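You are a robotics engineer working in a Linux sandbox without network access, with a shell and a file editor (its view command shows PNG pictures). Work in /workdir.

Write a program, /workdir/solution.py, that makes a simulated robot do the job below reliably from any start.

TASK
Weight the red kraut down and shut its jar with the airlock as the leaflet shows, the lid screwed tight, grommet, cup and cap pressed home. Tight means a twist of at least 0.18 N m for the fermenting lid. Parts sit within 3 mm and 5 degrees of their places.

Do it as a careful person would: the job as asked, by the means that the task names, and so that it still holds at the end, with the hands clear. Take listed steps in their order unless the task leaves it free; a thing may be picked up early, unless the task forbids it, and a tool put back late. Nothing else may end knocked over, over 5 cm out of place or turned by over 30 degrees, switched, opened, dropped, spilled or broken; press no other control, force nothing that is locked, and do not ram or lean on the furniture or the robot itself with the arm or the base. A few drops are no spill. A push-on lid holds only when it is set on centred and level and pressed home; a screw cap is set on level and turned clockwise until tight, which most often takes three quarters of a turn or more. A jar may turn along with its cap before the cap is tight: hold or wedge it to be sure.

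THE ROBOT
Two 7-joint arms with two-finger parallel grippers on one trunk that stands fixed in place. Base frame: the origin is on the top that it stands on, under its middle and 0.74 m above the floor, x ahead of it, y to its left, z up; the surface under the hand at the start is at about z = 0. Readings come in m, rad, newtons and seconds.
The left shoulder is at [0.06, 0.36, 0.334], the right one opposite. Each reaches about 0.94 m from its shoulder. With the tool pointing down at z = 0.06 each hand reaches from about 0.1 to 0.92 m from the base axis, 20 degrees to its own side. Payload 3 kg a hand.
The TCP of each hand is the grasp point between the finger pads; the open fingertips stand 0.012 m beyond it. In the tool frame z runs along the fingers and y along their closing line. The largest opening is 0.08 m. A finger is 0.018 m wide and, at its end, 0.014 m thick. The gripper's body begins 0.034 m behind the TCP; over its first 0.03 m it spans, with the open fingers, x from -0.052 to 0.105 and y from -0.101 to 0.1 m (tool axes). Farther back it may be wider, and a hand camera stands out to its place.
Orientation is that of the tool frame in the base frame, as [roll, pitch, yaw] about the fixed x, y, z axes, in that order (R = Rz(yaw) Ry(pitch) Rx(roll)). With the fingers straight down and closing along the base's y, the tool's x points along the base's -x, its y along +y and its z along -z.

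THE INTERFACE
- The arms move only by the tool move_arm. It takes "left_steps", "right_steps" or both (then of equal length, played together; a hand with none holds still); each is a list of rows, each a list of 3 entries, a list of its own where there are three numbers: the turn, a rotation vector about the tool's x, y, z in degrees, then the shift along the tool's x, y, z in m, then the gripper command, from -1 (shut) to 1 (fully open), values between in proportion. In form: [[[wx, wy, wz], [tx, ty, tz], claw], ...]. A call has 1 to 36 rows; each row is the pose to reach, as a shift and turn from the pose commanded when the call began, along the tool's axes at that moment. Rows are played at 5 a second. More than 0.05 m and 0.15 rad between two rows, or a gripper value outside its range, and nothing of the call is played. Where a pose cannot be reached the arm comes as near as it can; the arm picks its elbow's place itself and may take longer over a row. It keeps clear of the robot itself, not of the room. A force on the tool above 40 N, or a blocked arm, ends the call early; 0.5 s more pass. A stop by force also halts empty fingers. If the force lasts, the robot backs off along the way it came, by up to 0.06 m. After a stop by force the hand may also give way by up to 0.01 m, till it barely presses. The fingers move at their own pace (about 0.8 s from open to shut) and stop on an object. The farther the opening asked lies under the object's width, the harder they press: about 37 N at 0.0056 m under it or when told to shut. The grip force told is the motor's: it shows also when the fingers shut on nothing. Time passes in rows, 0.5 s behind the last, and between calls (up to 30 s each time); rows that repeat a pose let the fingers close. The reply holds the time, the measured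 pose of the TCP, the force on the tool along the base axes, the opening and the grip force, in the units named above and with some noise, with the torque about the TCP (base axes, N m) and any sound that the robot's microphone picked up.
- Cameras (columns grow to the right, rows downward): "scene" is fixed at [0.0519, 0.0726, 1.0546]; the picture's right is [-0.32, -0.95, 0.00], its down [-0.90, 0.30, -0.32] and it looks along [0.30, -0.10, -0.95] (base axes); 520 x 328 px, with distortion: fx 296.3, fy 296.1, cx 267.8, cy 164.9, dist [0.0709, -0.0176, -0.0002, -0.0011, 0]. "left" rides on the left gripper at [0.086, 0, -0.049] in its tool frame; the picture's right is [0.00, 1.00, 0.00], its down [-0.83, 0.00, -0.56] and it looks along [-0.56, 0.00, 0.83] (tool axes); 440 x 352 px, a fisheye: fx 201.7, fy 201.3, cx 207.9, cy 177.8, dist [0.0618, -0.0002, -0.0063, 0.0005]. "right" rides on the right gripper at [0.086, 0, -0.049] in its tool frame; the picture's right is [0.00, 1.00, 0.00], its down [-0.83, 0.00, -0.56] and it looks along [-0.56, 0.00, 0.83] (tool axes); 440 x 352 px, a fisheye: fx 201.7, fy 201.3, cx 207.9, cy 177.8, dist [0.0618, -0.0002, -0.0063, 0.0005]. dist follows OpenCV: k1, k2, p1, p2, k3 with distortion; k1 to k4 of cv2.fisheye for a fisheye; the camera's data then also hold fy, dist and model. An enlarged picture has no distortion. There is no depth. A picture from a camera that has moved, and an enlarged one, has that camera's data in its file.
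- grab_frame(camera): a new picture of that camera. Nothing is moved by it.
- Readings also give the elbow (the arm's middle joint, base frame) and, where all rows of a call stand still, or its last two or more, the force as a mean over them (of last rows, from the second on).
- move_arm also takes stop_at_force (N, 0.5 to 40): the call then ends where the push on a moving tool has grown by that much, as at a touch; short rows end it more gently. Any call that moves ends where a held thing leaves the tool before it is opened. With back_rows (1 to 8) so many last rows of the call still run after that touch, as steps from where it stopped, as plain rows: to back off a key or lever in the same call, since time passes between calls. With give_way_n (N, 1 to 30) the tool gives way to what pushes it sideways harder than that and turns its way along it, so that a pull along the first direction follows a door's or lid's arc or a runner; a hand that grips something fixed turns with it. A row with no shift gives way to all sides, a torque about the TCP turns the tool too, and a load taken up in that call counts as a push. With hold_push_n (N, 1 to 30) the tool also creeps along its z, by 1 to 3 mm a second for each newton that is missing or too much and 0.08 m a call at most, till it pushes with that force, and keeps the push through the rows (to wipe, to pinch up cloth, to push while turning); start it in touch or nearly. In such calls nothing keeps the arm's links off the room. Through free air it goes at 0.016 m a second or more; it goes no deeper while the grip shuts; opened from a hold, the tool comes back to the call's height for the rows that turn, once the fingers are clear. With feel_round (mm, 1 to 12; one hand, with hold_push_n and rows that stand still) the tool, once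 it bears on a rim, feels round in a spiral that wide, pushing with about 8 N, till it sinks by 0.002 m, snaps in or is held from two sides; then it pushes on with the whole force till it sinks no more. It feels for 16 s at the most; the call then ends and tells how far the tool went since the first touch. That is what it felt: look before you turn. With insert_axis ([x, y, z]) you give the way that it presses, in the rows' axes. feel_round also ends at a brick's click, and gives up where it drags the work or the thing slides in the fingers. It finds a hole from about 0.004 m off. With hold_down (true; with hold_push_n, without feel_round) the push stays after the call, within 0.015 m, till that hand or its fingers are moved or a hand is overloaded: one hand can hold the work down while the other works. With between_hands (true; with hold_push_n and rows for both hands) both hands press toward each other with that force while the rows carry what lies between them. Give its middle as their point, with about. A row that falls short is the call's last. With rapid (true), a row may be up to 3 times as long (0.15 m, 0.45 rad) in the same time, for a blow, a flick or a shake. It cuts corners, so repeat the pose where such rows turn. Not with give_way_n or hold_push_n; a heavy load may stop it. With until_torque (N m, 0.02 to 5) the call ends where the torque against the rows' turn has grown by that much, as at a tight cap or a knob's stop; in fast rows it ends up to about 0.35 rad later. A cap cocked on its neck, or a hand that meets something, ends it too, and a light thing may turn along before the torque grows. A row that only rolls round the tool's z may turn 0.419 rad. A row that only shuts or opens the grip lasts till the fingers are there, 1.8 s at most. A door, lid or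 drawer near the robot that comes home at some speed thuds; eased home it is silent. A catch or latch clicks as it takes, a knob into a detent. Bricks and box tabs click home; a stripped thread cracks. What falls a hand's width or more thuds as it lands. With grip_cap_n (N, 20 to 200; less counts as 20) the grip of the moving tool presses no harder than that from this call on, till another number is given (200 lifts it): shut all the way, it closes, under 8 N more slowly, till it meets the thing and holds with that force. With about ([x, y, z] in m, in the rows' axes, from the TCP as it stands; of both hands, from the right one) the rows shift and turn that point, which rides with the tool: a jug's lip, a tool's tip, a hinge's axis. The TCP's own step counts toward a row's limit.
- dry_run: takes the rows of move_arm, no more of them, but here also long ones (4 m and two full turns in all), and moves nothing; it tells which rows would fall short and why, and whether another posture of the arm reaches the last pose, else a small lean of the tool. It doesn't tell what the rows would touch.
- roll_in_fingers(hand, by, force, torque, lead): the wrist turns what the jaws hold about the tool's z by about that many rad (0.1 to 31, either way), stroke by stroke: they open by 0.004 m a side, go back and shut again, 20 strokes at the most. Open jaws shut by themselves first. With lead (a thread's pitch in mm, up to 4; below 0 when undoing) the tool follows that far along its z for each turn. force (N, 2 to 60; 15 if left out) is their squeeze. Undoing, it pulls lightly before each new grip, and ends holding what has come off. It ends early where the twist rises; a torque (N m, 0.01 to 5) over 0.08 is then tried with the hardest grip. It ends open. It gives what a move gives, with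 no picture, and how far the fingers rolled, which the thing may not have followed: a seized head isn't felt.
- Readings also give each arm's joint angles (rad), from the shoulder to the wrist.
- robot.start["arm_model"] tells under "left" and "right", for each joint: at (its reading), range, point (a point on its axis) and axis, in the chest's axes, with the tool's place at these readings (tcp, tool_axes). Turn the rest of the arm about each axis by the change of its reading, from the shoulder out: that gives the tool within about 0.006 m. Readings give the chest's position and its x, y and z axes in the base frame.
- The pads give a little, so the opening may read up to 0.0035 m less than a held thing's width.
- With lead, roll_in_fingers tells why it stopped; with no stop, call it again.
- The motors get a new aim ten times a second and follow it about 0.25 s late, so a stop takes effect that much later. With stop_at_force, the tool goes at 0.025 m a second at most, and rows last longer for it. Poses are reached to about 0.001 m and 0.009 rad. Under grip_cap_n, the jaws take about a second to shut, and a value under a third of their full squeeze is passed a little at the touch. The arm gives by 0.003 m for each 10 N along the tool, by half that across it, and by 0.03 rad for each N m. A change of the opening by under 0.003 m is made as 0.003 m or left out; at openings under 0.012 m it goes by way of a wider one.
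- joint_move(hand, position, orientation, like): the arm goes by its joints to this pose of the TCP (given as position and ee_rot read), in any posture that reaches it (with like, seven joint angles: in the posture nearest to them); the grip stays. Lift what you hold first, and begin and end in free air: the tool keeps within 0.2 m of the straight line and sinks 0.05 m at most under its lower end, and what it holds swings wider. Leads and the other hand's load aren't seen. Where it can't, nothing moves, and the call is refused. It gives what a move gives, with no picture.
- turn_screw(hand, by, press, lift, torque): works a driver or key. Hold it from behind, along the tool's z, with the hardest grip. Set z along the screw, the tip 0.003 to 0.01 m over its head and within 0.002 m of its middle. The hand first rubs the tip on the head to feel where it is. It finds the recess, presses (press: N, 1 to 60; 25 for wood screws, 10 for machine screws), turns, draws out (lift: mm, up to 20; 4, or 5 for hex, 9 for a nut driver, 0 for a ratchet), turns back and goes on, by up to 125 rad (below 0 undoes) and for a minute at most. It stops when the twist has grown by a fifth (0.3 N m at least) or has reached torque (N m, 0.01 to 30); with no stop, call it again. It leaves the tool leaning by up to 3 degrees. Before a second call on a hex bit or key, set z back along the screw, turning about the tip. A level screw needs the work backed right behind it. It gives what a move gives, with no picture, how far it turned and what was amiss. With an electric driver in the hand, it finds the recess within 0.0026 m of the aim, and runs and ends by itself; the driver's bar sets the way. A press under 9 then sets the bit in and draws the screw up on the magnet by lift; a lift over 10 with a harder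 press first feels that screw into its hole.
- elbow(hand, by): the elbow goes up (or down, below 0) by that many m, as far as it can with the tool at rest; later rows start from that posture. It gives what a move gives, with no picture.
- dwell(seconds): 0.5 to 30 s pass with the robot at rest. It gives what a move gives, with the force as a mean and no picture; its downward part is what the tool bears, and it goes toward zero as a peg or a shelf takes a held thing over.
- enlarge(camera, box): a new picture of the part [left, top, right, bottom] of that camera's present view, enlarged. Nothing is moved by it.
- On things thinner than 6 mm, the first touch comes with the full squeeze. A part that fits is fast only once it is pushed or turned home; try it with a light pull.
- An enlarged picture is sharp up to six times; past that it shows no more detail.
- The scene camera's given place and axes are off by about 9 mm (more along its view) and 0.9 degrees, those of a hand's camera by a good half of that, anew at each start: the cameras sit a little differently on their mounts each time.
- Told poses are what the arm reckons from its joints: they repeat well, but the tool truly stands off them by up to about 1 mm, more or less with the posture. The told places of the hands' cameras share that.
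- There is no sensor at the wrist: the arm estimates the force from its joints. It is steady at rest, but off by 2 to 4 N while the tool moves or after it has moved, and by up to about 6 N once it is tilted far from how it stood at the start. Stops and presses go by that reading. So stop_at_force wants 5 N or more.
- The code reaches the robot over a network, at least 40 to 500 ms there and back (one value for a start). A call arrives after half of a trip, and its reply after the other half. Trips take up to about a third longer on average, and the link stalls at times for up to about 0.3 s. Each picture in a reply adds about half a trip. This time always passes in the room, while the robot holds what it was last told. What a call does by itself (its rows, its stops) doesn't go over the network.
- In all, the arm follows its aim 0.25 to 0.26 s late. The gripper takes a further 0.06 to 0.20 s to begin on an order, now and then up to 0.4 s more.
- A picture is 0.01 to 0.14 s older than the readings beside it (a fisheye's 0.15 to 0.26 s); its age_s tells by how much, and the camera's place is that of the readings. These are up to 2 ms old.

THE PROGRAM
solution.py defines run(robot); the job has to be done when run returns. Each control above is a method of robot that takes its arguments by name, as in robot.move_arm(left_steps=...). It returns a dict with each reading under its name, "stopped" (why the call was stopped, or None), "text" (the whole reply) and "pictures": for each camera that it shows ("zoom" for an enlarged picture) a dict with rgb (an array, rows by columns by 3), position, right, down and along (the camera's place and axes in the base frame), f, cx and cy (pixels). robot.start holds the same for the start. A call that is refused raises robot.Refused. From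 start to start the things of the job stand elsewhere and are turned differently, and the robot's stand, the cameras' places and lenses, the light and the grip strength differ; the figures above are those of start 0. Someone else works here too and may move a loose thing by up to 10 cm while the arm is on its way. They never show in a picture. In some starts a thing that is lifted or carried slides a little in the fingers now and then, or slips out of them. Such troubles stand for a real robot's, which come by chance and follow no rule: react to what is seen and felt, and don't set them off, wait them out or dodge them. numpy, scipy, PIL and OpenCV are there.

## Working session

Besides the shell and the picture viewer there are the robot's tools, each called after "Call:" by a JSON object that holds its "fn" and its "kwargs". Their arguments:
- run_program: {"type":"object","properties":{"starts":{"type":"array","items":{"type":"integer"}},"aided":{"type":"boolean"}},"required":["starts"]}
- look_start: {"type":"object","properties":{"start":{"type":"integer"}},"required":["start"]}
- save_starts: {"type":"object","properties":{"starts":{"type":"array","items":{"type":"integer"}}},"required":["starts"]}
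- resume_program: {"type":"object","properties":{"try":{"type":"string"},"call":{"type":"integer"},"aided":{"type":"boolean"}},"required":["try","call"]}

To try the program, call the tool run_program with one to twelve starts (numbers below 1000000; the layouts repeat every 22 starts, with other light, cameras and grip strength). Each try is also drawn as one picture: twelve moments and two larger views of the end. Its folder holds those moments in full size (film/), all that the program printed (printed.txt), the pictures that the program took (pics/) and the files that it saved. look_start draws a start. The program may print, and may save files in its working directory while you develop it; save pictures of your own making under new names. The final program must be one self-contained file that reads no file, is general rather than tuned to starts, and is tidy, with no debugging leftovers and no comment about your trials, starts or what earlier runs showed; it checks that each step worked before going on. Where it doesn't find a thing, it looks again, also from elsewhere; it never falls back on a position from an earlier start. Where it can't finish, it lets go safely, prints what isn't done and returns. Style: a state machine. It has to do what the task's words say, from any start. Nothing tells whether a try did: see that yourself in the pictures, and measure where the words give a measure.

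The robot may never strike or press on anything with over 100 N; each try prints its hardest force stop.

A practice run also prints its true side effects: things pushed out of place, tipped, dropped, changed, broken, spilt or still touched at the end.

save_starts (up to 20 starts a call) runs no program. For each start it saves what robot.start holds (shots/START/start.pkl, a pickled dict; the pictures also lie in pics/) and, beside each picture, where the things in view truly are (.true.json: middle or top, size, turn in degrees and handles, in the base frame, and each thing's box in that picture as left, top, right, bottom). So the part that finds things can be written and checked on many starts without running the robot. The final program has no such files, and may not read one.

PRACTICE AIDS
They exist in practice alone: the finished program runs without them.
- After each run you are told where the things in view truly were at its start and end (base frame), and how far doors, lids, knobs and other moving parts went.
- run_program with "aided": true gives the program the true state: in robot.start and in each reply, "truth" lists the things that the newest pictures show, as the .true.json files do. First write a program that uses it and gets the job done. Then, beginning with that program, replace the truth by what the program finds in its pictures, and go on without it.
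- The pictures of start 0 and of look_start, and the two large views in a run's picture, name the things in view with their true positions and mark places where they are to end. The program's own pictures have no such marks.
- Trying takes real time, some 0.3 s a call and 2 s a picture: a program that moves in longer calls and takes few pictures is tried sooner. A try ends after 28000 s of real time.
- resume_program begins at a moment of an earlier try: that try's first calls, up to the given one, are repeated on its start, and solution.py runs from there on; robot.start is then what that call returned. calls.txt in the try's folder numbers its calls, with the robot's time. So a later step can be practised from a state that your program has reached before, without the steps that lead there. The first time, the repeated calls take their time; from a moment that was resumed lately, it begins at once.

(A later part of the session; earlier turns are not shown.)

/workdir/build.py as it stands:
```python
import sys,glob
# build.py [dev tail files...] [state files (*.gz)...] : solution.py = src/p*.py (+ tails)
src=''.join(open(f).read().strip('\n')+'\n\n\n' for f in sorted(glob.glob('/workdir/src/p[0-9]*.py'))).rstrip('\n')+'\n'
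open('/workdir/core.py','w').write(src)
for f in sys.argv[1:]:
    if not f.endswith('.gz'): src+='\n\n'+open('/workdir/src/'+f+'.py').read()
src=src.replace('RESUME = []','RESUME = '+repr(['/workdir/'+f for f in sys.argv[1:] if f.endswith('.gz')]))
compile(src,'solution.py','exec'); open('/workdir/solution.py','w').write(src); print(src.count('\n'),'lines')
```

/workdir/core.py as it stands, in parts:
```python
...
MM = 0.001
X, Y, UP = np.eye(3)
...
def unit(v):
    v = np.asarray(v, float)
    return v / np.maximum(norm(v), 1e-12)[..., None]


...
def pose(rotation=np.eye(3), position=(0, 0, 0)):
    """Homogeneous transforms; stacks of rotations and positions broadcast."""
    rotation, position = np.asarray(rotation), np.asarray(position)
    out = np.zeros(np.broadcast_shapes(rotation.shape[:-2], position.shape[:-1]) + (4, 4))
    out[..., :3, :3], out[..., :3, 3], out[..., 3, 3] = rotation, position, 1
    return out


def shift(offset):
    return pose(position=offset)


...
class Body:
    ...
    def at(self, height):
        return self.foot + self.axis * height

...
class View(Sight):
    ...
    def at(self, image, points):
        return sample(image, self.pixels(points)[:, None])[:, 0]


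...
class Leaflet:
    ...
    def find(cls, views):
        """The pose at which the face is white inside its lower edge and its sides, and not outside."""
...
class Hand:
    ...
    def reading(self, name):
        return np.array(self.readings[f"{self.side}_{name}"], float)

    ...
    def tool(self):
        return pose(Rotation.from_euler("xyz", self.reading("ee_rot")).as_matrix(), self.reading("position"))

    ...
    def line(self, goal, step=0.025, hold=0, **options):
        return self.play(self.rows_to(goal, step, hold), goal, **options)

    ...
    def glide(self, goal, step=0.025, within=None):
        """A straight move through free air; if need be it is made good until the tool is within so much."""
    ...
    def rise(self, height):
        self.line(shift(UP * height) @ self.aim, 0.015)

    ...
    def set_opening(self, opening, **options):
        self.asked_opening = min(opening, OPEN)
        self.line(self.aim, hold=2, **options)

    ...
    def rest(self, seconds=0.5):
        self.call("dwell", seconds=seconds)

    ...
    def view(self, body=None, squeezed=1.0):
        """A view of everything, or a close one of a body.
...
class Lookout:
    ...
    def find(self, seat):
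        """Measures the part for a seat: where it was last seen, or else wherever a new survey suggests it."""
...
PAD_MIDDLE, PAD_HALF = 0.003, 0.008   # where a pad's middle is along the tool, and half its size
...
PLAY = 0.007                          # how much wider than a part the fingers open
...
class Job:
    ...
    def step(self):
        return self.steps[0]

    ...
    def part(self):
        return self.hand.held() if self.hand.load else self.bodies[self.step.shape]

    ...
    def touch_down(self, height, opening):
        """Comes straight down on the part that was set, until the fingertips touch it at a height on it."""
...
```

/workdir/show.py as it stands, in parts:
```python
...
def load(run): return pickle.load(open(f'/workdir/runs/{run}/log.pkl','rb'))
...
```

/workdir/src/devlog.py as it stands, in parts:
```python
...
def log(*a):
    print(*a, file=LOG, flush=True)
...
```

```bash
cd /workdir && cat runs/031_start29/log.txt | cut -c1-250
```

```text
== pull
  #588 t898 l move 3r [0. 0. 0.] [0. 0. 0.] c49 -> [312.6  10.3 256.6] F[-1.3  3.5 -0.3] Tz0.03 w48.6 g0 
  #589 t901 l move 12r [0. 0. 0.] [ 0.1 -1.7 57.2] c49 stop_at_force=8 -> [311.9  11.4 199.2] F[-0.6  0.1  4. ] Tz0.04 w48.6 g0 
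  #590 t902 l move 3r [0. 0. 0.] [0. 0. 0.] c0 grip_cap_n=20 -> [311.9  11.4 199.4] F[-0.8  0.3  3.9] Tz0.05 w42.1 g20 
      rest z199.4 F[-0.8  0.1  3.8]
  #592 t906 l move 2r [0. 0. 0.] [ 0.  0. -1.] c0 -> [312.   11.3 200.4] F[-0.6  0.4  2.6] Tz0.01 w42.1 g19 
      rest z200.4 F[-0.6  0.4  2.7]
  #594 t908 l move 2r [0. 0. 0.] [ 0.  0. -1.] c0 -> [311.8  11.3 201.2] F[-0.8  0.7  1.4] Tz-0.01 w42.1 g19 
      rest z201.3 F[-0.7  0.9  1.3]
  #596 t910 l move 2r [0. 0. 0.] [ 0.  0. -1.] c0 -> [311.8  11.4 201.8] F[-0.8  0.6  0.8] Tz-0.02 w42.1 g19 
      rest z201.8 F[-0.8  0.5  0.8]
  #598 t913 l move 2r [0. 0. 0.] [ 0.  0. -1.] c0 -> [311.8  11.2 202.9] F[-0.6  0.3  0.1] Tz-0.03 w42.1 g19 
      rest z202.8 F[-0.6  0.3  0.1]
  #600 t915 l move 3r [0. 0. 0.] [ 0. -0.  4.] c0 stop_at_force=6 -> [311.8  11.1 200.1] F[-0.8  1.5  3.9] Tz0.01 w42.1 g19 
  #601 t917 l move 3r [0. 0. 0.] [0. 0. 0.] c49 -> [310.9  11.6 198.9] F[-0.4  0.8  2. ] Tz0.02 w49.0 g0 
  #602 t918 l move 3r [0. 0. 0.] [  0.    0.1 -40. ] c49 -> [311.6  11.7 239.1] F[-0.4  2.2 -0.3] Tz0.08 w49.0 g0 
   TRUTH ck bell:[313.  11. 192.]t0 ing lid:[313.  11. 128.]t0 grommet:[313.  11. 150.]t0 ock cup:[313.  11. 175.]t0 ock cap:[313.  11. 205.]t0
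== again
  #604 t920 l join position=[0.313, 0.011, 0.278] -> [312.8  10.7 278.3] F[-1.4  1.3  0. ] Tz0.04 w49.0 g0 dq 0.03 q[ 0.5 -0.3  0.4  2.5  0.2  0.9 -1.5] 
   F0 measure cap v[1] foot [312.6  10.9 192.4] tilt 0.5 moved [ 0.1 -0.   0.2] 0.2deg q0.97 o0.80 err [-0.3 -0.1 -0.6] tilt 0 
  #608 t924 l move 3r [ 0. -0.  0.] [0. 0. 0.] c16 -> [312.8  10.6 278.2] F[-1.3  1.4 -0.2] Tz0.05 w15.8 g0 
  #609 t925 l move 2r [ 0. -0.  0.] [-0.   0.1 44. ] c16 -> [313.   10.2 234.1] F[0.1 1.4 0.6] Tz0.03 w15.8 g0 
  #611 t927 l move 1r [ 0. -0.  0.] [ 0.4 -0.3 -0.2] c16 -> [313.   11.3 233.9] F[-0.3  1.3  0. ] Tz0.00 w15.8 g0 
  #613 t930 l move 5r [ 0. -0.  0.] [-0.4  0.3 14.2] c16 stop_at_force=6 -> [313.5  10.6 230.1] F[-1.2  1.9  0.6] Tz0.04 w15.8 g0 stopped in row 4 (left hand): the force on the tool changed by as much as was asked; the commanded pose now lies on the 
  #614 t933 l move 9r [ 0. -0.  0.] [0. 0. 0.] c16 hold_push_n=8 -> [313.3  10.1 229.7] F[-1.   2.   8.6] Tz0.02 w15.8 g0 
      rest z229.7 F[-1.1  2.   8.6]
  #616 t937 l move 9r [0. 0. 0.] [0. 0. 0.] c16 hold_push_n=14 -> [313.7   9.8 228.7] F[-2.8  4.1 13.7] Tz0.05 w16.2 g0 
      rest z228.7 F[-2.8  3.8 13.6]
  #618 t941 l move 9r [0. 0. 0.] [0. 0. 0.] c16 hold_push_n=20 -> [314.    9.7 228.7] F[-5.7  4.  20.5] Tz0.04 w16.2 g0 
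      rest z228.7 F[-5.3  4.2 20.4]
  #620 t945 l move 9r [0. 0. 0.] [0. 0. 0.] c16 hold_push_n=26 -> [314.2   9.4 228.6] F[-5.2  6.7 25.4] Tz0.05 w16.2 g0 
      rest z228.6 F[-5.4  6.7 25.7]
  #622 t949 l move 5r [0. 0. 0.] [  0.   0. -10.] c16 -> [313.8   9.7 228.9] F[-0.4  1.4  4.2] Tz0.07 w16.2 g0 
  #623 t950 l move 3r [0. 0. 0.] [  0.   0. -30.] c16 -> [312.4  10.4 257. ] F[-1.5  4.  -2.7] Tz0.10 w15.8 g0 
['snap', 'pop']
== pull
  #624 t952 l move 3r [0. 0. 0.] [0. 0. 0.] c49 -> [312.5  10.5 256.8] F[-1.6  3.9 -2.4] Tz0.09 w49.0 g0 
  #625 t955 l move 12r [0. 0. 0.] [-0.  -2.1 57.4] c49 stop_at_force=8 -> [311.7  12.1 199.3] F[-1.8  1.4  1.5] Tz-0.03 w49.0 g0 
  #626 t957 l move 3r [0. 0. 0.] [0. 0. 0.] c0 grip_cap_n=20 -> [311.7  12.2 199.4] F[-1.8  1.4  1.7] Tz-0.05 w42.1 g19 
      rest z199.4 F[-1.7  1.5  1.7]
  #628 t960 l move 2r [0. 0. 0.] [ 0.  0. -1.] c0 -> [311.8  12.6 200.1] F[-2.1  1.4  0.7] Tz-0.09 w42.1 g19 
      rest z200.2 F[-1.9  1.3  0.7]
  #630 t962 l move 2r [0. 0. 0.] [ 0.  0. -1.] c0 -> [311.8  12.5 201. ] F[-2.4  1.2  0. ] Tz-0.09 w42.1 g19 
      rest z201.0 F[-2.5  1.1  0.1]
  #632 t965 l move 2r [0. 0. 0.] [ 0.  0. -1.] c0 -> [311.9  12.6 201.9] F[-2.9  1.3 -0.6] Tz-0.10 w42.1 g19 
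      rest z201.8 F[-2.9  1.4 -0.6]
  #634 t967 l move 2r [0. 0. 0.] [ 0.  0. -1.] c0 -> [311.7  12.5 202.8] F[-3.1  1.4 -0.7] Tz-0.13 w42.1 g19 
      rest z202.8 F[-3.1  1.3 -0.8]
  #636 t970 l move 3r [0. 0. 0.] [ 0. -0.  4.] c0 stop_at_force=6 -> [311.9  12.4 199.4] F[-3.1  1.1  2.6] Tz-0.10 w42.1 g19 
  #637 t972 l move 3r [0. 0. 0.] [0. 0. 0.] c49 -> [311.9  12.5 199.4] F[-3.1  1.   2.5] Tz-0.11 w49.0 g0 
  #638 t973 l move 3r [0. 0. 0.] [  0.    0.1 -40. ] c49 -> [311.6  12.4 239.3] F[ 0.3  0.3 -1.7] Tz-0.04 w49.0 g0 
   TRUTH ck bell:[312.  12. 192.]t0 ing lid:[313.  11. 128.]t0 grommet:[313.  11. 150.]t0 ock cup:[313.  11. 175.]t0 ock cap:[313.  11. 205.]t0
cpu1
```

```bash
cd /workdir && cat > /tmp/th.py <<'EOF'
import pickle,sys,numpy as np
for r in sys.argv[1:]:
    d=pickle.load(open(f'runs/{r}/log.pkl','rb'))
    last=None
    print('---',r)
    for s in d['store']:
        t=s[4]
        row=' '.join(f"{k.split()[-1]}:{np.round(np.array(t[k]['centre'])*1e3,1).tolist()}t{t[k].get('tilt')}" for k in ('fermenting lid','rubber grommet','airlock cup','airlock cap') if k in t and t[k]['centre'][2]>0.11)
        if row!=last and 'grommet' in row: print(s[3],s[0],row)
        last=row
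EOF
python3 /tmp/th.py 030_start29 030_start28 031_start29 | cut -c1-220; python3 - <<'EOF'
import pickle
d=pickle.load(open('/workdir/runs/031_start29/log.pkl','rb'))
print(d['truth']['rubber grommet'])
EOF
```

```text
--- 030_start29
359 set_on grommet lid:[313.0, 11.0, 129.0]t0 grommet:[303.0, -28.0, 185.0]t0
363 set_on grommet lid:[313.0, 11.0, 129.0]t0 grommet:[313.0, 12.0, 171.0]t0
375 check grommet lid:[313.0, 11.0, 129.0]t0 grommet:[313.0, 12.0, 150.0]t0
397 check grommet lid:[313.0, 11.0, 129.0]t0 grommet:[313.0, 11.0, 149.0]t0
428 set_on cup lid:[313.0, 11.0, 129.0]t0 grommet:[313.0, 11.0, 149.0]t0 cup:[401.0, 8.0, 217.0]t0
432 set_on cup lid:[313.0, 11.0, 129.0]t0 grommet:[313.0, 11.0, 149.0]t0 cup:[313.0, 11.0, 204.0]t0
443 check cup lid:[313.0, 11.0, 129.0]t0 grommet:[313.0, 11.0, 149.0]t0 cup:[313.0, 12.0, 175.0]t0
467 check cup lid:[313.0, 11.0, 129.0]t0 grommet:[313.0, 11.0, 149.0]t0 cup:[313.0, 11.0, 174.0]t0
545 set_on cap lid:[313.0, 11.0, 129.0]t0 grommet:[313.0, 11.0, 149.0]t0 cup:[313.0, 11.0, 174.0]t0 cap:[346.0, -45.0, 247.0]t1
549 set_on cap lid:[313.0, 11.0, 129.0]t0 grommet:[313.0, 11.0, 149.0]t0 cup:[313.0, 11.0, 174.0]t0 cap:[313.0, 11.0, 233.0]t1
564 check cap lid:[313.0, 11.0, 129.0]t0 grommet:[313.0, 11.0, 149.0]t0 cup:[313.0, 11.0, 174.0]t0 cap:[313.0, 11.0, 206.0]t0
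590 check cap lid:[313.0, 11.0, 128.0]t0 grommet:[313.0, 11.0, 148.0]t0 cup:[313.0, 11.0, 174.0]t0 cap:[313.0, 11.0, 204.0]t0
--- 030_start28
381 set_on grommet lid:[203.0, -69.0, 129.0]t0 grommet:[235.0, -125.0, 184.0]t0
385 set_on grommet lid:[203.0, -69.0, 129.0]t0 grommet:[203.0, -69.0, 171.0]t0
398 check grommet lid:[203.0, -69.0, 129.0]t0 grommet:[202.0, -69.0, 150.0]t0
424 check grommet lid:[203.0, -69.0, 129.0]t0 grommet:[203.0, -69.0, 149.0]t0
500 set_on cup lid:[203.0, -69.0, 129.0]t0 grommet:[203.0, -69.0, 149.0]t0 cup:[244.0, -11.0, 217.0]t0
504 set_on cup lid:[203.0, -69.0, 129.0]t0 grommet:[203.0, -69.0, 149.0]t0 cup:[203.0, -69.0, 204.0]t0
519 check cup lid:[203.0, -69.0, 129.0]t0 grommet:[203.0, -69.0, 149.0]t0 cup:[203.0, -69.0, 175.0]t0
542 check cup lid:[203.0, -69.0, 129.0]t0 grommet:[203.0, -69.0, 149.0]t0 cup:[203.0, -69.0, 174.0]t0
770 set_on cap lid:[203.0, -69.0, 129.0]t0 grommet:[203.0, -69.0, 149.0]t0 cup:[203.0, -69.0, 174.0]t0 cap:[268.0, -68.0, 247.0]t1
774 set_on cap lid:[203.0, -69.0, 129.0]t0 grommet:[203.0, -69.0, 149.0]t0 cup:[203.0, -69.0, 174.0]t0 cap:[203.0, -68.0, 234.0]t1
785 check cap lid:[203.0, -69.0, 129.0]t0 grommet:[203.0, -69.0, 149.0]t0 cup:[203.0, -69.0, 174.0]t0 cap:[203.0, -69.0, 205.0]t0
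814 check cap lid:[203.0, -69.0, 128.0]t0 grommet:[203.0, -70.0, 148.0]t0 cup:[203.0, -70.0, 174.0]t0 cap:[203.0, -70.0, 204.0]t0
--- 031_start29
603  lid:[313.0, 11.0, 128.0]t0 grommet:[313.0, 11.0, 150.0]t0 cup:[313.0, 11.0, 175.0]t0 cap:[313.0, 11.0, 205.0]t0
{'name': 'rubber grommet', 'centre': [0.313, 0.011, 0.15], 'size': [0.028, 0.028, 0.02], 'yaw': -131.0, 'tilt': 0, 'foot_top_z': [0.14, 0.16]}
```

```bash
cd /workdir && for d in runs/02[5-7]_* runs/030_*; do [ -f $d/log.txt ] && awk -v d=${d#runs/} '/^== /{s=$2" "$3} s ~ /press (cap|cup|grommet)/ && /heard:/{ sub(/.*hold_push_n=/,""); sub(/ Tz.*heard/,""); print s, d, $0 }' $d/log.txt; done | sort | cut -c1-150
```

```text
press cap 025_start5 20 -> [218.2  24.7 228.3] F[-2.8 -3.2 18.7]: snap
press cap 025_start6 20 -> [201.8 -64.2 230.2] F[-3.3 -4.5 21.1]: snap, pop
press cap 025_start9 26 -> [307.4   5.4 228.4] F[-4.3 -7.1 25.6]: snap, pop
press cap 026_start10   #838 t1083 l move 3r [0. 0. 0.] [  0.1  -0.  -40. ] c16 -> [364.2  17.8 264.2] F[-1.1 -1.8 -1. ]: snap
press cap 026_start10 14 -> [364.4  17.1 229.1] F[-2.6 -1.2 12.9]: snap, pop
press cap 026_start11   #975 t1377 r move 3r [0. 0. 0.] [  0.1  -0.  -40. ] c16 -> [309.6  24.9 262.8] F[ 0.2 -0.1 -1. ]: snap
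press cap 026_start11 14 -> [309.4  25.4 229.1] F[-2.  -2.3 14. ]: snap, pop
press cap 026_start12 20 -> [265.   40.6 229. ] F[-6.1  4.9 20.2]: snap | hardest press of base, trunk or arm so far: 45 N
press cap 026_start14 20 -> [ 264.1 -123.1  228.7] F[-2.3  2.4 19.4]: snap, pop
press cap 026_start3 20 -> [349.1  -5.1 228.5] F[-2.7 -3.7 20.2]: snap
press cap 026_start4 20 -> [280.5  -8.7 228.7] F[-4.3  2.3 19.9]: snap
press cap 026_start7   #615 t1047 l move 3r [0. 0. 0.] [ -0.1   0.  -40. ] c16 -> [312.1   9.4 263. ] F[ 0.  -0.1 -0.1]: snap
press cap 026_start7 14 -> [313.1   8.8 228.9] F[-2.8  2.5 15.4]: snap, pop
press cap 026_start8 20 -> [222.8 -21.  228.6] F[-3.7  4.7 19.6]: snap
press cap 027_start13 20 -> [346.6  -2.7 228.5] F[-4.7 -0.1 20. ]: snap
press cap 027_start15   #583 t821 l move 5r [ 0. -0.  0.] [ 0. -0. 14.] c16 stop_at_force=6 -> [290.7 -26.9 230.5] F[-2.   1.5  1.1]: snap | stopped i
press cap 027_start15 14 -> [291.8 -27.8 229.2] F[-3.4  5.9 14.3]: snap
press cap 027_start16   #698 t994 l move 3r [0. 0. 0.] [  0.1  -0.  -40. ] c16 -> [ 342.1 -111.2  258.6] F[-0.2  0.3  0.6]: snap
press cap 027_start16 20 -> [ 343.1 -112.4  228.8] F[-1.7  3.9 19.8]: snap, pop
press cap 027_start18 20 -> [280.1   8.1 228.5] F[-3.   5.  19.9]: snap
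press cap 027_start19 20 -> [258.4  21.3 228.5] F[-2.8  2.9 21.3]: snap
press cap 027_start22 20 -> [205.1 -35.7 228.6] F[ 0.1  3.7 20.2]: snap
press cap 027_start23   #722 t1144 l move 3r [0. 0. 0.] [  0.1   0.1 -40. ] c16 -> [272.9 -41.5 258.2] F[0.8 0.1 0.7]: pop
press cap 027_start23 26 -> [273.4 -43.  228.7] F[-4.2  7.5 27.2]: snap
press cap 027_start39 20 -> [235.6 -14.4 228.9] F[-4.   4.5 21.4]: snap
press cap 030_start24 20 -> [204.7  -8.8 229. ] F[-6.3  1.9 21.8]: snap
press cap 030_start25 20 -> [347.4  -3.2 228.6] F[-1.6 -2.5 18.9]: snap
press cap 030_start28 20 -> [203.7 -69.5 229. ] F[-2.3  1.7 18.3]: snap, pop
press cap 030_start29 26 -> [313.3   9.8 228.5] F[-5.6  8.8 27.2]: snap, pop
press cap 030_start31 26 -> [308.3   2.4 228.8] F[-5.4  3.2 25.5]: snap
press cap 030_start36 20 -> [ 258.2 -108.7  229.2] F[-2.8  5.  19.7]: snap
press cup 025_start5 26 -> [219.1  25.4 210.5] F[-1.6 -6.4 27.7]: snap
press cup 025_start6 20 -> [202.3 -65.7 212.5] F[-2.9 -5.9 19.5]: snap
press cup 025_start9 20 -> [306.6   4.7 210.7] F[-4.2 -9.  21.3]: snap
press cup 026_start10 20 -> [364.2  16.9 211. ] F[-7.   3.9 20.7]: snap
press cup 026_start11 20 -> [309.3  23.3 211. ] F[-5.6  3.3 20.3]: snap
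press cup 026_start12 20 -> [264.7  41.4 211.1] F[-4.9  7.4 20.3]: snap
press cup 026_start14 26 -> [ 263.7 -121.7  210.6] F[-4.3 -5.4 25.8]: snap
press cup 026_start3 20 -> [349.6  -4.7 210.6] F[-5.5 -4.8 20.1]: snap
press cup 026_start4 26 -> [281.4  -7.1 211. ] F[-2.6 -8.2 26.7]: snap
press cup 026_start7 26 -> [312.4   8.7 211.1] F[-3.7  6.2 27.6]: snap
press cup 026_start8 20 -> [223.4 -20.8 211. ] F[-2.1  6.4 19. ]: snap
press cup 027_start13 20 -> [346.7  -2.9 210.7] F[-3.   1.6 18.7]: snap
press cup 027_start15 20 -> [291.7 -26.1 211.2] F[-5.1  7.8 20. ]: snap
press cup 027_start16 20 -> [ 343.1 -112.1  211. ] F[-2.2  6.9 19.1]: snap
press cup 027_start18 26 -> [280.    8.7 210.4] F[-3.2 -5.7 26.1]: snap
press cup 027_start19 20 -> [258.1  21.4 210.8] F[-4.6 -6.7 21.4]: snap
press cup 027_start22 20 -> [205.3 -33.4 211. ] F[-5.5 -3.8 21.8]: snap
press cup 027_start23 20 -> [273.4 -42.6 210.8] F[-2.7  3.4 20.2]: snap
press cup 027_start39 20 -> [236.2 -15.  211.1] F[-3.6  5.5 20. ]: snap
press cup 030_start24 20 -> [204.6  -7.4 210.7] F[-1.1 -3.9 19.9]: snap
press cup 030_start25 20 -> [347.1  -3.5 210.7] F[-5.6 -1.1 20. ]: snap
press cup 030_start27 20 -> [222.1  20.9 210.9] F[-4.   5.  21.1]: snap
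press cup 030_start28 20 -> [202.5 -67.7 211.1] F[-4.3 -0.5 20.7]: snap
press cup 030_start29 20 -> [312.6  10.6 210.7] F[-7.6  4.5 21. ]: snap
press cup 030_start31 20 -> [307.9   4.  210.8] F[-7.2 -5.6 19.5]: snap
press cup 030_start36 20 -> [ 257.6 -107.8  210.9] F[-3.4 -5.6 20.9]: snap
press grommet 025_start5 20 -> [218.1  24.7 170.5] F[-3.8 -5.2 20.9]: snap
press grommet 025_start6 14 -> [202.1 -65.7 172.3] F[-1.7 -3.2 15.1]: snap
press grommet 025_start9 20 -> [306.8   4.5 170.6] F[-4.1 -5.5 19.6]: snap
press grommet 026_start1   #498 t834 l move 5r [ 0. -0. -0.] [ 0. -0. 14.] c12 stop_at_force=6 -> [273.7 -41.  171.4] F[ 0.2  1.  -1. ]: snap | stoppe
press grommet 026_start10 14 -> [364.   17.  171.1] F[-6.5  0.2 13.3]: snap
press grommet 026_start11 26 -> [308.9  23.3 170.9] F[-5.   2.2 25.1]: snap
press grommet 026_start12 20 -> [264.5  41.3 170.9] F[-5.3  6.1 19.2]: snap
press grommet 026_start14 14 -> [ 263.9 -121.2  170.7] F[-3.5 -3.3 13.5]: snap
press grommet 026_start2   #867 t1245 l move 5r [-0. -0.  0.] [-0.  0. 14.] c12 stop_at_force=6 -> [205.6 -14.9 171.3] F[ 0.  -0.5  1.3]: snap | stopp
press grommet 026_start3 20 -> [349.4  -5.7 171. ] F[-4.   5.6 20.2]: snap
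press grommet 026_start4 14 -> [281.1  -8.6 170.9] F[-2.7  5.7 13.9]: snap
press grommet 026_start7 14 -> [311.7   9.4 170.9] F[-1.3  3.6 13.6]: snap
press grommet 026_start8 20 -> [222.9 -20.4 170.9] F[-3.7  6.  20.3]: snap
press grommet 027_start13 26 -> [346.4  -2.7 170.8] F[-7.   5.3 25. ]: snap
press grommet 027_start15 20 -> [291.5 -25.6 171.1] F[-4.3  7.8 18.3]: snap
press grommet 027_start16 26 -> [ 342.3 -109.6  170.7] F[-11.6  -3.6  24.9]: snap
press grommet 027_start18 20 -> [279.9   8.9 170.7] F[-4.   8.  20.5]: snap
press grommet 027_start19 20 -> [256.4  21.1 170.3] F[-3.9  6.1 19.2]: snap
press grommet 027_start22 14 -> [204.9 -34.6 171. ] F[-0.3  3.9 14.8]: snap
press grommet 027_start23 20 -> [273.1 -41.8 170.6] F[-4.4  9.2 22.9]: snap
press grommet 027_start39 20 -> [236.2 -13.5 171. ] F[-5.   6.3 19.5]: snap
press grommet 030_start24 26 -> [204.8  -8.4 171.1] F[-4.2  9.8 24.2]: snap
press grommet 030_start25 14 -> [347.1  -3.8 170.8] F[-3.6 -4.5 14.3]: snap
press grommet 030_start27 20 -> [222.1  21.1 170.9] F[-3.2 -7.6 19.5]: snap
press grommet 030_start28 14 -> [203.3 -69.5 171. ] F[ 2.2  1.9 12.3]: snap
press grommet 030_start29   #389 t600 l move 5r [-0. -0. -0.] [ 0.  0. 14.] c12 stop_at_force=6 -> [312.1  11.8 171.4] F[-0.7  0.9  1.4]: snap | stopp
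press grommet 030_start31 14 -> [308.1   2.6 171. ] F[-3.4  2.8 13.8]: snap
press grommet 030_start36 14 -> [ 257.2 -108.5  171.2] F[-1.6  5.4 12.8]: snap
```

```bash
cd /workdir && cat > /tmp/th2.py <<'EOF'
import pickle,sys,glob,re,numpy as np
for r in sorted(glob.glob('runs/02[5-7]_*')+glob.glob('runs/030_*')):
    try: d=pickle.load(open(f'{r}/log.pkl','rb'))
    except Exception: continue
    seq=[];last=None
    for s in d['store']:
        t=s[4]
        if s[0].startswith('check') and s[0].split()[1] in('grommet','cup','cap'):
            row='/'.join(f"{t[k]['centre'][2]*1e3:.0f}" for k in ('fermenting lid','rubber grommet','airlock cup','airlock cap') if k in t and t[k]['centre'][2]>0.11)
            if row!=last: seq.append(row)
            last=row
    txt=open(f'{r}/log.txt').read()
    i=txt.find('== press cap')
    if i<0: continue
    print(r[5:], ' '.join(seq[-5:]), re.findall(r'heard: ([a-z, ]*)',txt[i:]))
EOF
python3 /tmp/th2.py | cut -c1-220
```

```text
025_start5 128/149 128/149/175 128/149/174 128/149/174/205 128/148/174/204 ['snap']
025_start6 131/151 131/151/177 131/151/176 131/151/176/208 131/151/176/206 ['snap, pop']
025_start9 128/149 128/149/175 128/149/174 128/149/174/205 128/148/174/204 ['snap, pop']
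026_start10 128/149 128/149/175 128/149/174 128/149/174/205 128/148/174/204 ['snap, pop', 'snap']
026_start11 128/149 128/149/175 128/149/174 128/149/174/205 128/148/174/204 ['snap, pop', 'snap']
026_start12 128/149 128/149/175 128/149/174 128/148/174/205 128/148/174/204 ['snap ']
026_start14 128/149 128/149/175 128/149/174 128/149/174/205 128/148/174/204 ['snap, pop']
026_start3 128/149 128/149/175 128/149/174 128/149/174/205 128/148/174/204 ['snap']
026_start4 128/149 128/149/175 128/149/174 128/149/174/205 128/149/174/204 ['snap']
026_start7 128/149 128/149/175 128/149/174 128/149/174/205 128/149/174/204 ['snap, pop', 'snap']
026_start8 128/149 128/149/175 128/149/174 128/149/174/205 128/149/174/204 ['snap']
027_start13 129/149 129/149/175 129/149/174 129/149/174/205 129/149/174/204 ['snap']
027_start15 128/149/175 128/149/174 128/149/174/205 128/148/174/205 128/148/174/204 ['snap ', 'pop ', 'snap']
027_start16 128/149 128/149/175 128/149/174 128/149/174/205 128/149/174/204 ['snap, pop', 'snap']
027_start18 128/149 128/149/175 128/149/174 128/149/174/205 128/149/174/204 ['snap']
027_start19 128/149 128/149/175 128/149/174 128/149/174/205 128/148/174/204 ['snap']
027_start22 128/149 128/149/175 128/149/174 128/149/174/205 128/148/174/204 ['snap']
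027_start23 128/149 128/149/175 128/149/174 128/149/174/205 128/148/174/204 ['snap', 'pop']
027_start39 128/149 128/149/175 128/149/174 128/149/174/205 128/148/174/204 ['snap']
030_start24 128/149 128/149/175 128/149/174 128/149/174/205 128/148/174/204 ['snap']
030_start25 128/149 128/149/175 128/149/174 128/149/174/205 128/148/174/204 ['snap']
030_start28 129/149 129/149/175 129/149/174 129/149/174/205 128/148/174/204 ['snap, pop']
030_start29 129/149 129/149/175 129/149/174 129/149/174/206 128/148/174/204 ['snap, pop']
030_start31 128/149 128/149/175 128/149/174 128/149/174/205 128/149/174/204 ['snap']
030_start36 129/149 129/149/175 129/149/174 129/149/174/206 129/149/174/204 ['snap']
```

```bash
cd /workdir && cat > src/probe.py <<'EOF'
def tr(hand):
    hand.view()
    log('   TRUTH', ' '.join(f"{n[-7:]}:{np.array(t['centre']) * 1e3}t{t.get('tilt')}" for n, t in TRUTH.items() if any(k in n for k in ('cap', 'cup', 'grommet', 'bell', 'lid'))))
def listen(hand, s=1.5):
    hand.rest(s); log(f"      rest z{hand.tool[2,3]*1e3:.1f} F{hand.reading('force')}")
def sync(hand):
    hand.rest(); hand.aim = hand.tool
def lift(job, height):
    hand = job.hand; job.width = job.step.width; sync(hand)
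    hand.set_opening(job.width + PLAY)
    goal = pose(hand.aim[:3, :3], job.part.at(0.014) + UP * PAD_MIDDLE)
    hand.glide(shift(UP * 0.03) @ goal, within=0.0005)
    hand.line(shift(-UP * 0.03) @ hand.aim, 0.005, stop_at_force=8)
    hand.set_opening(0, grip_cap_n=20); listen(hand, 0.5)
    r = hand.line(shift(UP * height) @ hand.aim, 0.001, stop_at_force=5); listen(hand, 0.5); tr(hand)
    hand.line(shift(-UP * (height + 0.002)) @ hand.aim, 0.002, stop_at_force=6)
    hand.set_opening(job.width + PLAY); hand.rise(0.04); tr(hand)
def push(job, forces, **k):
    hand = job.hand
    job.touch_down(*job.step.press)
    for f in forces:
        hand.line(hand.aim, hold=8, hold_push_n=f, **k); listen(hand, 2)
    tr(hand)
    hand.line(shift(UP * 0.016) @ hand.aim, 0.001)
    hand.rise(0.03); log(hand.sounds); tr(hand)
def probe(job):
    hand = job.hand
    log('== lift 8'); lift(job, 0.008)
    log('== push'); push(job, (14, 24))
    log('== lift 25'); lift(job, 0.025)
    log('== push'); push(job, (14, 24), give_way_n=2)
    log('== lift 4'); lift(job, 0.004)
EOF
python3 build.py devlog probe runs/030_start29/state_587.gz
```

```text
2068 lines
```

Call:
{"fn": "resume_program", "kwargs": {"try": "030_start29", "call": 587, "aided": true}}

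```text
start 29: the program ran to its end; ended at 1009 s after 82 calls; force stops 0; side effects: none; picture: runs/032_start29/film.png
truly, at the start (base frame, m): kraut jar middle [0.312, 0.011, 0.061], turned 165.0 degrees; packing disc middle [0.191, 0.287, 0.025], turned 105.0 degrees; pickling weight middle [0.155, 0.182, 0.022], turned -93.0 degrees; jar seal middle [0.339, 0.224, 0.015], turned 116.0 degrees; airlock bell middle [0.447, -0.154, 0.029], turned 75.0 degrees; fermenting lid middle [0.24, -0.2, 0.03], turned -90.0 degrees; rubber grommet middle [0.344, -0.322, 0.02], turned -167.0 degrees; airlock cup middle [0.359, -0.21, 0.028], turned -47.0 degrees; airlock cap middle [0.457, -0.264, 0.023], turned -52.0 degrees; kraut jar leaflet middle [0.57, 0.0, 0.133], turned -90.0 degrees; kraut jar parts board middle [0.315, -0.23, 0.015], turned -90.0 degrees; kraut jar parts board middle [0.315, 0.23, 0.005], turned -90.0 degrees
truly, at the end (base frame, m): kraut jar middle [0.313, 0.011, 0.061], turned 166.0 degrees; packing disc middle [0.314, 0.011, 0.103], turned -172.0 degrees; pickling weight middle [0.314, 0.011, 0.106], turned -74.0 degrees; fermenting lid middle [0.313, 0.011, 0.128], turned 144.0 degrees; rubber grommet middle [0.313, 0.011, 0.15], turned -133.0 degrees; airlock cup middle [0.313, 0.011, 0.175], turned -39.0 degrees; airlock cap middle [0.313, 0.011, 0.205], turned -23.0 degrees; kraut jar leaflet middle [0.57, 0.0, 0.133], turned -90.0 degrees; kraut jar parts board middle [0.315, 0.23, 0.005], turned -90.0 degrees; kraut jar parts board middle [0.315, -0.23, 0.015], turned -90.0 degrees; blue t-shirt middle [0.285, -0.566, 0.028], its own corners (two of the hem, then the upper outer ends) [[0.222, -0.548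, 0.002], [0.251, -0.635, 0.002], [0.281, -0.662, 0.001], [0.241, -0.484, 0.001]], the middle of its top edge [0.385, -0.587, 0.002], 20% lying open
calls 669 cpu 1
```

```bash
cd /workdir; cat runs/032_start29/log.txt | sed 's/\[ *-\?0\. *-\?0\. *-\?0\. *\]/0/g; s/stopped in row.*/STOP/' | cut -c1-170
```

```text
== lift 8
  #589 t899 l move 3r 0 0 c49 -> [312.6  10.3 256.6] F[-1.3  3.7 -0.2] Tz0.04 w48.6 g0 
  #590 t900 l move 1r 0 [ 0.4 -0.3 17.4] c49 -> [312.9  11.3 238.8] F[-1.6  2.9  2.6] Tz0.00 w48.6 g0 
  #592 t903 l move 6r 0 [ 0.  0. 30.] c49 stop_at_force=8 -> [312.6  11.  209.6] F[-0.5  2.9  2.1] Tz-0.03 w48.6 g0 
  #593 t905 l move 3r 0 0 c0 grip_cap_n=20 -> [312.6  11.  209.4] F[-0.6  3.1  2.2] Tz-0.02 w42.1 g20 
      rest z209.4 F[-0.5  3.2  2.3]
  #595 t907 l move 9r 0 [-0. -0. -8.] c0 stop_at_force=5 -> [312.4  10.9 210.4] F[-0.8  2.9  2.7] Tz0.02 w42.1 g19 STOP
      rest z210.4 F[-0.6  2.7  2.8]
   TRUTH ck bell:[313.  10. 191.]t0 ing lid:[313.  11. 128.]t0 grommet:[313.  11. 150.]t1 ock cup:[313.  11. 175.]t1 ock cap:[313.  11. 205.]t1
  #598 t910 l move 6r 0 [ 0.  0. 10.] c0 stop_at_force=6 -> [312.4  10.7 210.4] F[-1.1  3.1  2.3] Tz0.12 w42.1 g19 STOP
  #599 t912 l move 3r 0 0 c49 -> [312.4  10.7 210.3] F[-0.9  2.7  1. ] Tz0.09 w49.0 g0 
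  #600 t913 l move 3r 0 [ -0.  -0. -40.] c49 -> [312.9  11.1 250.1] F[-0.9  0.2 -1.5] Tz0.12 w49.0 g0 
   TRUTH ck bell:[313.  10. 191.]t0 ing lid:[313.  11. 128.]t0 grommet:[313.  11. 150.]t0 ock cup:[313.  11. 175.]t0 ock cap:[313.  11. 205.]t0
== push
  #602 t914 l join position=[0.313, 0.011, 0.278] -> [312.3  10.3 277.9] F[-0.4  1.1 -0.9] Tz0.01 w49.0 g0 dq 0.03 q[ 0.5 -0.3  0.4  2.5  0.2  0.9 -1.5] 
   F0 measure cap v[2] foot [313.   10.7 192.4] tilt 0.5 moved [ 0.5 -0.2  0.2] 0.2deg q0.98 o0.76 err [ 0.1 -0.3 -0.6] tilt 0 
  #606 t919 l move 3r 0 0 c16 -> [312.5  10.4 277.6] F[-0.5  1.3 -0.7] Tz0.01 w15.8 g0 
  #607 t920 l move 2r 0 [ 0.1  0.5 44. ] c16 -> [312.9  10.3 234.2] F[-0.5  1.7  2. ] Tz-0.02 w15.8 g0 
  #609 t923 l move 5r 0 [ 0.  0. 14.] c16 stop_at_force=6 -> [313.4  10.  229.9] F[-0.8  1.4  3.2] Tz0.08 w15.8 g0 STOP
  #610 t925 l move 9r 0 0 c16 hold_push_n=14 -> [313.4   9.5 228.5] F[-1.8  3.2 13.4] Tz0.09 w16.2 g0 heard: snap
      rest z228.5 F[-1.6  3.  13.3]
  #612 t930 l move 9r 0 0 c16 hold_push_n=24 -> [313.8   9.3 228.3] F[-5.6  4.7 25.4] Tz0.09 w16.2 g1 heard: pop
      rest z228.3 F[-5.2  4.5 25.2]
   TRUTH ck bell:[313.  10. 191.]t0 ing lid:[313.  11. 128.]t0 grommet:[314.  11. 148.]t0 ock cup:[314.  11. 174.]t0 ock cap:[314.  11. 204.]t0
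  #615 t938 l move 17r 0 [ -0.   0. -16.] c16 -> [313.1  10.6 234.5] F[-1.4  0.2  0.8] Tz0.04 w15.8 g0 
  #616 t939 l move 2r 0 [ -0.   0. -30.] c16 -> [312.6  10.6 265.2] F[-1.7  1.6 -0.4] Tz0.03 w15.8 g0 
['snap', 'pop', 'snap', 'pop']
   TRUTH ck bell:[313.  10. 191.]t0 ing lid:[313.  11. 128.]t0 grommet:[313.  11. 148.]t0 ock cup:[313.  11. 174.]t0 ock cap:[313.  11. 204.]t0
== lift 25
  #619 t942 l move 3r 0 0 c49 -> [312.9  10.7 264.9] F[-1.8  1.5 -0.3] Tz0.02 w49.0 g0 
  #620 t943 l move 2r 0 [ 0.1  0.2 25.8] c49 -> [313.6  10.3 238.6] F[-2.8  2.3  1.6] Tz-0.05 w49.0 g0 
  #622 t945 l move 1r 0 [ 0.  -0.4 -0.2] c49 -> [313.5  10.2 238.9] F[-3.   2.4  1.6] Tz-0.06 w49.0 g0 
  #624 t947 l move 1r 0 [ 0.  -0.4 -0.2] c49 -> [312.6  10.7 238.9] F[-2.7  2.4  1.4] Tz-0.06 w49.0 g0 
  #626 t950 l move 6r 0 [ 0.1  0.  30. ] c49 stop_at_force=8 -> [312.9  10.7 209.6] F[-1.2  4.2  0.4] Tz0.17 w49.0 g0 
  #627 t952 l move 3r 0 0 c0 grip_cap_n=20 -> [312.9  10.7 209.7] F[-1.1  4.3  0.5] Tz0.16 w41.8 g19 
      rest z209.7 F[-1.   4.3  0.3]
  #629 t955 l move 25r 0 [ -0.  -0. -25.] c0 stop_at_force=5 -> [312.9  10.6 210.8] F[-1.3  3.4  0.7] Tz0.08 w41.8 g19 STOP
      rest z210.8 F[-1.2  3.1  0.5]
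   TRUTH ck bell:[313.  10. 191.]t0 ing lid:[313.  11. 128.]t0 grommet:[313.  11. 150.]t0 ock cup:[313.  11. 175.]t0 ock cap:[313.  11. 205.]t0
  #632 t958 l move 14r 0 [ 0.1  0.  27. ] c0 stop_at_force=6 -> [312.9  10.6 210.8] F[-0.6  3.6  0.9] Tz0.12 w41.8 g19 STOP
  #633 t959 l move 3r 0 0 c49 -> [312.9  10.6 210.8] F[-0.5  3.1 -0.4] Tz0.12 w49.0 g0 
  #634 t961 l move 3r 0 [ -0.1  -0.1 -40. ] c49 -> [312.5  10.7 250.7] F[-1.6  3.   1.5] Tz0.01 w49.0 g0 
   TRUTH ck bell:[313.  10. 191.]t0 ing lid:[313.  11. 128.]t0 grommet:[313.  11. 150.]t0 ock cup:[313.  11. 175.]t0 ock cap:[313.  11. 205.]t0
== push
  #636 t962 l join position=[0.313, 0.011, 0.278] -> [313.6  10.4 278.6] F[-0.5  2.7 -1.3] Tz0.05 w49.0 g0 dq 0.04 q[ 0.5 -0.3  0.4  2.5  0.1  0.9 -1.5] 
   F1 measure cap v[7] foot [313.1  10.6 192.4] tilt 0.5 moved [ 0.1 -0.2  0.1] 0.2deg q0.96 o0.77 err [ 0.2 -0.5 -0.6] tilt 0 
  #640 t966 l move 3r 0 0 c16 -> [313.6  10.5 278.2] F[-0.2  2.7 -1.3] Tz0.04 w15.8 g0 
  #641 t967 l move 2r 0 [-0.1  0.2 44. ] c16 -> [312.7  10.6 233.9] F[-0.8  2.3  1.1] Tz0.03 w15.8 g0 
  #643 t970 l move 5r 0 [ 0.  0. 14.] c16 stop_at_force=6 -> [313.8   9.6 229.9] F[-0.8  2.2  2.9] Tz0.00 w15.8 g0 STOP
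  #644 t973 l move 9r 0 0 c16 hold_push_n=14 give_way_n=2 -> [314.    8.9 228.8] F[-1.6  2.9 13.4] Tz-0.01 w15.8 g1 
      rest z228.8 F[-1.4  2.7 13.4]
  #646 t978 l move 9r 0 0 c16 hold_push_n=24 give_way_n=2 -> [314.1   8.9 228.6] F[-2.9  2.8 24.4] Tz0.01 w15.8 g0 
      rest z228.6 F[-2.9  3.  24.3]
   TRUTH ck bell:[313.  10. 191.]t0 ing lid:[313.  11. 128.]t0 grommet:[314.  10. 148.]t0 ock cup:[314.  10. 174.]t0 ock cap:[314.  10. 204.]t0
  #649 t985 l move 16r 0 [  0.  -0. -16.] c16 -> [312.2  10.8 235.4] F[ 1.3  1.  -1.2] Tz0.06 w15.8 g0 
  #650 t986 l move 3r 0 [  0.1  -0.  -30. ] c16 -> [312.3  10.7 265.3] F[ 0.4  1.1 -1. ] Tz0.05 w15.8 g0 
['snap', 'pop', 'snap', 'pop']
   TRUTH ck bell:[313.  10. 191.]t0 ing lid:[313.  11. 128.]t0 grommet:[313.  11. 148.]t0 ock cup:[313.  11. 174.]t0 ock cap:[313.  11. 204.]t0
== lift 4
  #653 t990 l move 3r 0 0 c49 -> [312.3  10.7 265.1] F[ 0.3  1.  -1.1] Tz0.03 w48.6 g0 
  #654 t991 l move 2r 0 [ 0.3  1.1 25.9] c49 -> [312.5  10.  239.5] F[-1.   0.5  0.4] Tz0.06 w48.6 g0 
  #656 t993 l move 1r 0 [0.6 0.1 0.3] c49 -> [314.1  10.5 238.4] F[-0.8 -0.4  0.2] Tz0.15 w48.6 g0 
  #658 t995 l move 1r 0 [-0.5 -0.4 -0.5] c49 -> [313.2  10.8 239.5] F[-0.7 -0.8 -0.3] Tz0.08 w48.6 g0 
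  #660 t998 l move 7r 0 [-0.1  0.3 30. ] c49 stop_at_force=8 -> [313.8  10.4 208.9] F[0.4 0.2 2.1] Tz0.18 w48.6 g0 
  #661 t1000 l move 3r 0 0 c0 grip_cap_n=20 -> [313.5   9.9 208.8] F[0.4 1.3 2.3] Tz0.14 w42.1 g19 
      rest z208.8 F[0.5 1.1 2.2]
  #663 t1002 l move 5r 0 [ 0. -0. -4.] c0 stop_at_force=5 -> [313.8   9.9 209.9] F[0.4 1.1 2.3] Tz0.10 w42.1 g19 STOP
      rest z209.9 F[0.4 1.  2.2]
   TRUTH ck bell:[313.  10. 191.]t0 ing lid:[313.  11. 128.]t0 grommet:[313.  11. 150.]t1 ock cup:[314.  10. 175.]t1 ock cap:[314.  10. 205.]t1
  #666 t1005 l move 4r 0 [-0.   0.1  6. ] c0 stop_at_force=6 -> [313.6   9.9 209.9] F[0.8 0.8 1.7] Tz0.06 w42.1 g19 STOP
  #667 t1007 l move 3r 0 0 c49 -> [313.6   9.9 209.9] F[0.7 0.7 0.6] Tz0.05 w49.0 g0 
  #668 t1008 l move 3r 0 [  0.2  -0.4 -40. ] c49 -> [313.1  10.2 250. ] F[-0.2  1.7 -0.6] Tz0.01 w49.0 g0 
   TRUTH ck bell:[313.  10. 191.]t0 ing lid:[313.  11. 128.]t0 grommet:[313.  11. 150.]t0 ock cup:[313.  11. 175.]t0 ock cap:[313.  11. 205.]t0
cpu1
```

```bash
cd /workdir && python3 - <<'EOF'
s=open('src/probe.py').read()
s=s[:s.index('def probe(job)')]+'''def sweep(hand, way, steps, force):
    for d in steps:
        hand.line(shift(way * d * MM) @ hand.aim, hold=5, hold_push_n=force)
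def probe(job):
    hand = job.hand; sync(hand)
    job.touch_down(*job.step.press); listen(hand, 0.5)
    inward = unit((hand.arm.point[0] - hand.tool[:3, 3]) * [1, 1, 0]); side = np.cross(UP, inward); log(inward * 10)
    log('== in'); sweep(hand, inward, [0, 0] + [0.6] * 8, 14); tr(hand)
    log('== out'); sweep(hand, inward, [-0.6] * 12, 14); tr(hand)
    log('== in'); sweep(hand, inward, [0.6] * 6, 14); tr(hand)
    log('== side'); sweep(hand, side, [0.6] * 5 + [-0.6] * 9 + [0.6] * 4, 14); tr(hand)
    hand.line(shift(UP * 0.016) @ hand.aim, 0.001)
    hand.rise(0.03); log(hand.sounds); tr(hand)
'''
open('src/probe.py','w').write(s)
EOF
python3 build.py devlog probe runs/030_start29/state_587.gz
cat > pl <<'EOF'
#!/bin/bash
# compact probe log
sed 's/\[ *-\?0\. *-\?0\. *-\?0\. *\]/0/g; s/stopped in row.*/STOP/; s/ t[0-9]* [lr] move / /; s/ Tz.* g[0-9]* / /; s/hold_push_n/P/; s/  */ /g' runs/$1/log.txt | cut -c1-${2:-150}
EOF
chmod +x pl
```

```text
2074 lines
```

Call:
{"fn": "resume_program", "kwargs": {"try": "030_start29", "call": 587, "aided": true}}

```text
start 29: the program ran to its end; ended at 1003 s after 63 calls; force stops 0; side effects: none; picture: runs/033_start29/film.png
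truly, at the start (base frame, m): kraut jar middle [0.312, 0.011, 0.061], turned 165.0 degrees; packing disc middle [0.191, 0.287, 0.025], turned 105.0 degrees; pickling weight middle [0.155, 0.182, 0.022], turned -93.0 degrees; jar seal middle [0.339, 0.224, 0.015], turned 116.0 degrees; airlock bell middle [0.447, -0.154, 0.029], turned 75.0 degrees; fermenting lid middle [0.24, -0.2, 0.03], turned -90.0 degrees; rubber grommet middle [0.344, -0.322, 0.02], turned -167.0 degrees; airlock cup middle [0.359, -0.21, 0.028], turned -47.0 degrees; airlock cap middle [0.457, -0.264, 0.023], turned -52.0 degrees; kraut jar leaflet middle [0.57, 0.0, 0.133], turned -90.0 degrees; kraut jar parts board middle [0.315, -0.23, 0.015], turned -90.0 degrees; kraut jar parts board middle [0.315, 0.23, 0.005], turned -90.0 degrees
truly, at the end (base frame, m): kraut jar middle [0.313, 0.011, 0.061], turned 166.0 degrees; packing disc middle [0.314, 0.011, 0.103], turned -172.0 degrees; pickling weight middle [0.314, 0.011, 0.106], turned -74.0 degrees; fermenting lid middle [0.313, 0.011, 0.128], turned 144.0 degrees; rubber grommet middle [0.314, 0.011, 0.148], turned -132.0 degrees; airlock cup middle [0.314, 0.011, 0.174], turned -39.0 degrees; airlock cap middle [0.314, 0.011, 0.204], turned -22.0 degrees; kraut jar leaflet middle [0.57, 0.0, 0.133], turned -90.0 degrees; kraut jar parts board middle [0.315, 0.23, 0.005], turned -90.0 degrees; kraut jar parts board middle [0.315, -0.23, 0.015], turned -90.0 degrees; blue t-shirt middle [0.285, -0.566, 0.028], its own corners (two of the hem, then the upper outer ends) [[0.222, -0.548, 0.002], [0.251, -0.635, 0.002], [0.281, -0.662, 0.001], [0.241, -0.484, 0.001]], the middle of its top edge [0.385, -0.587, 0.002], 20% lying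 open
calls 650 cpu 1
```

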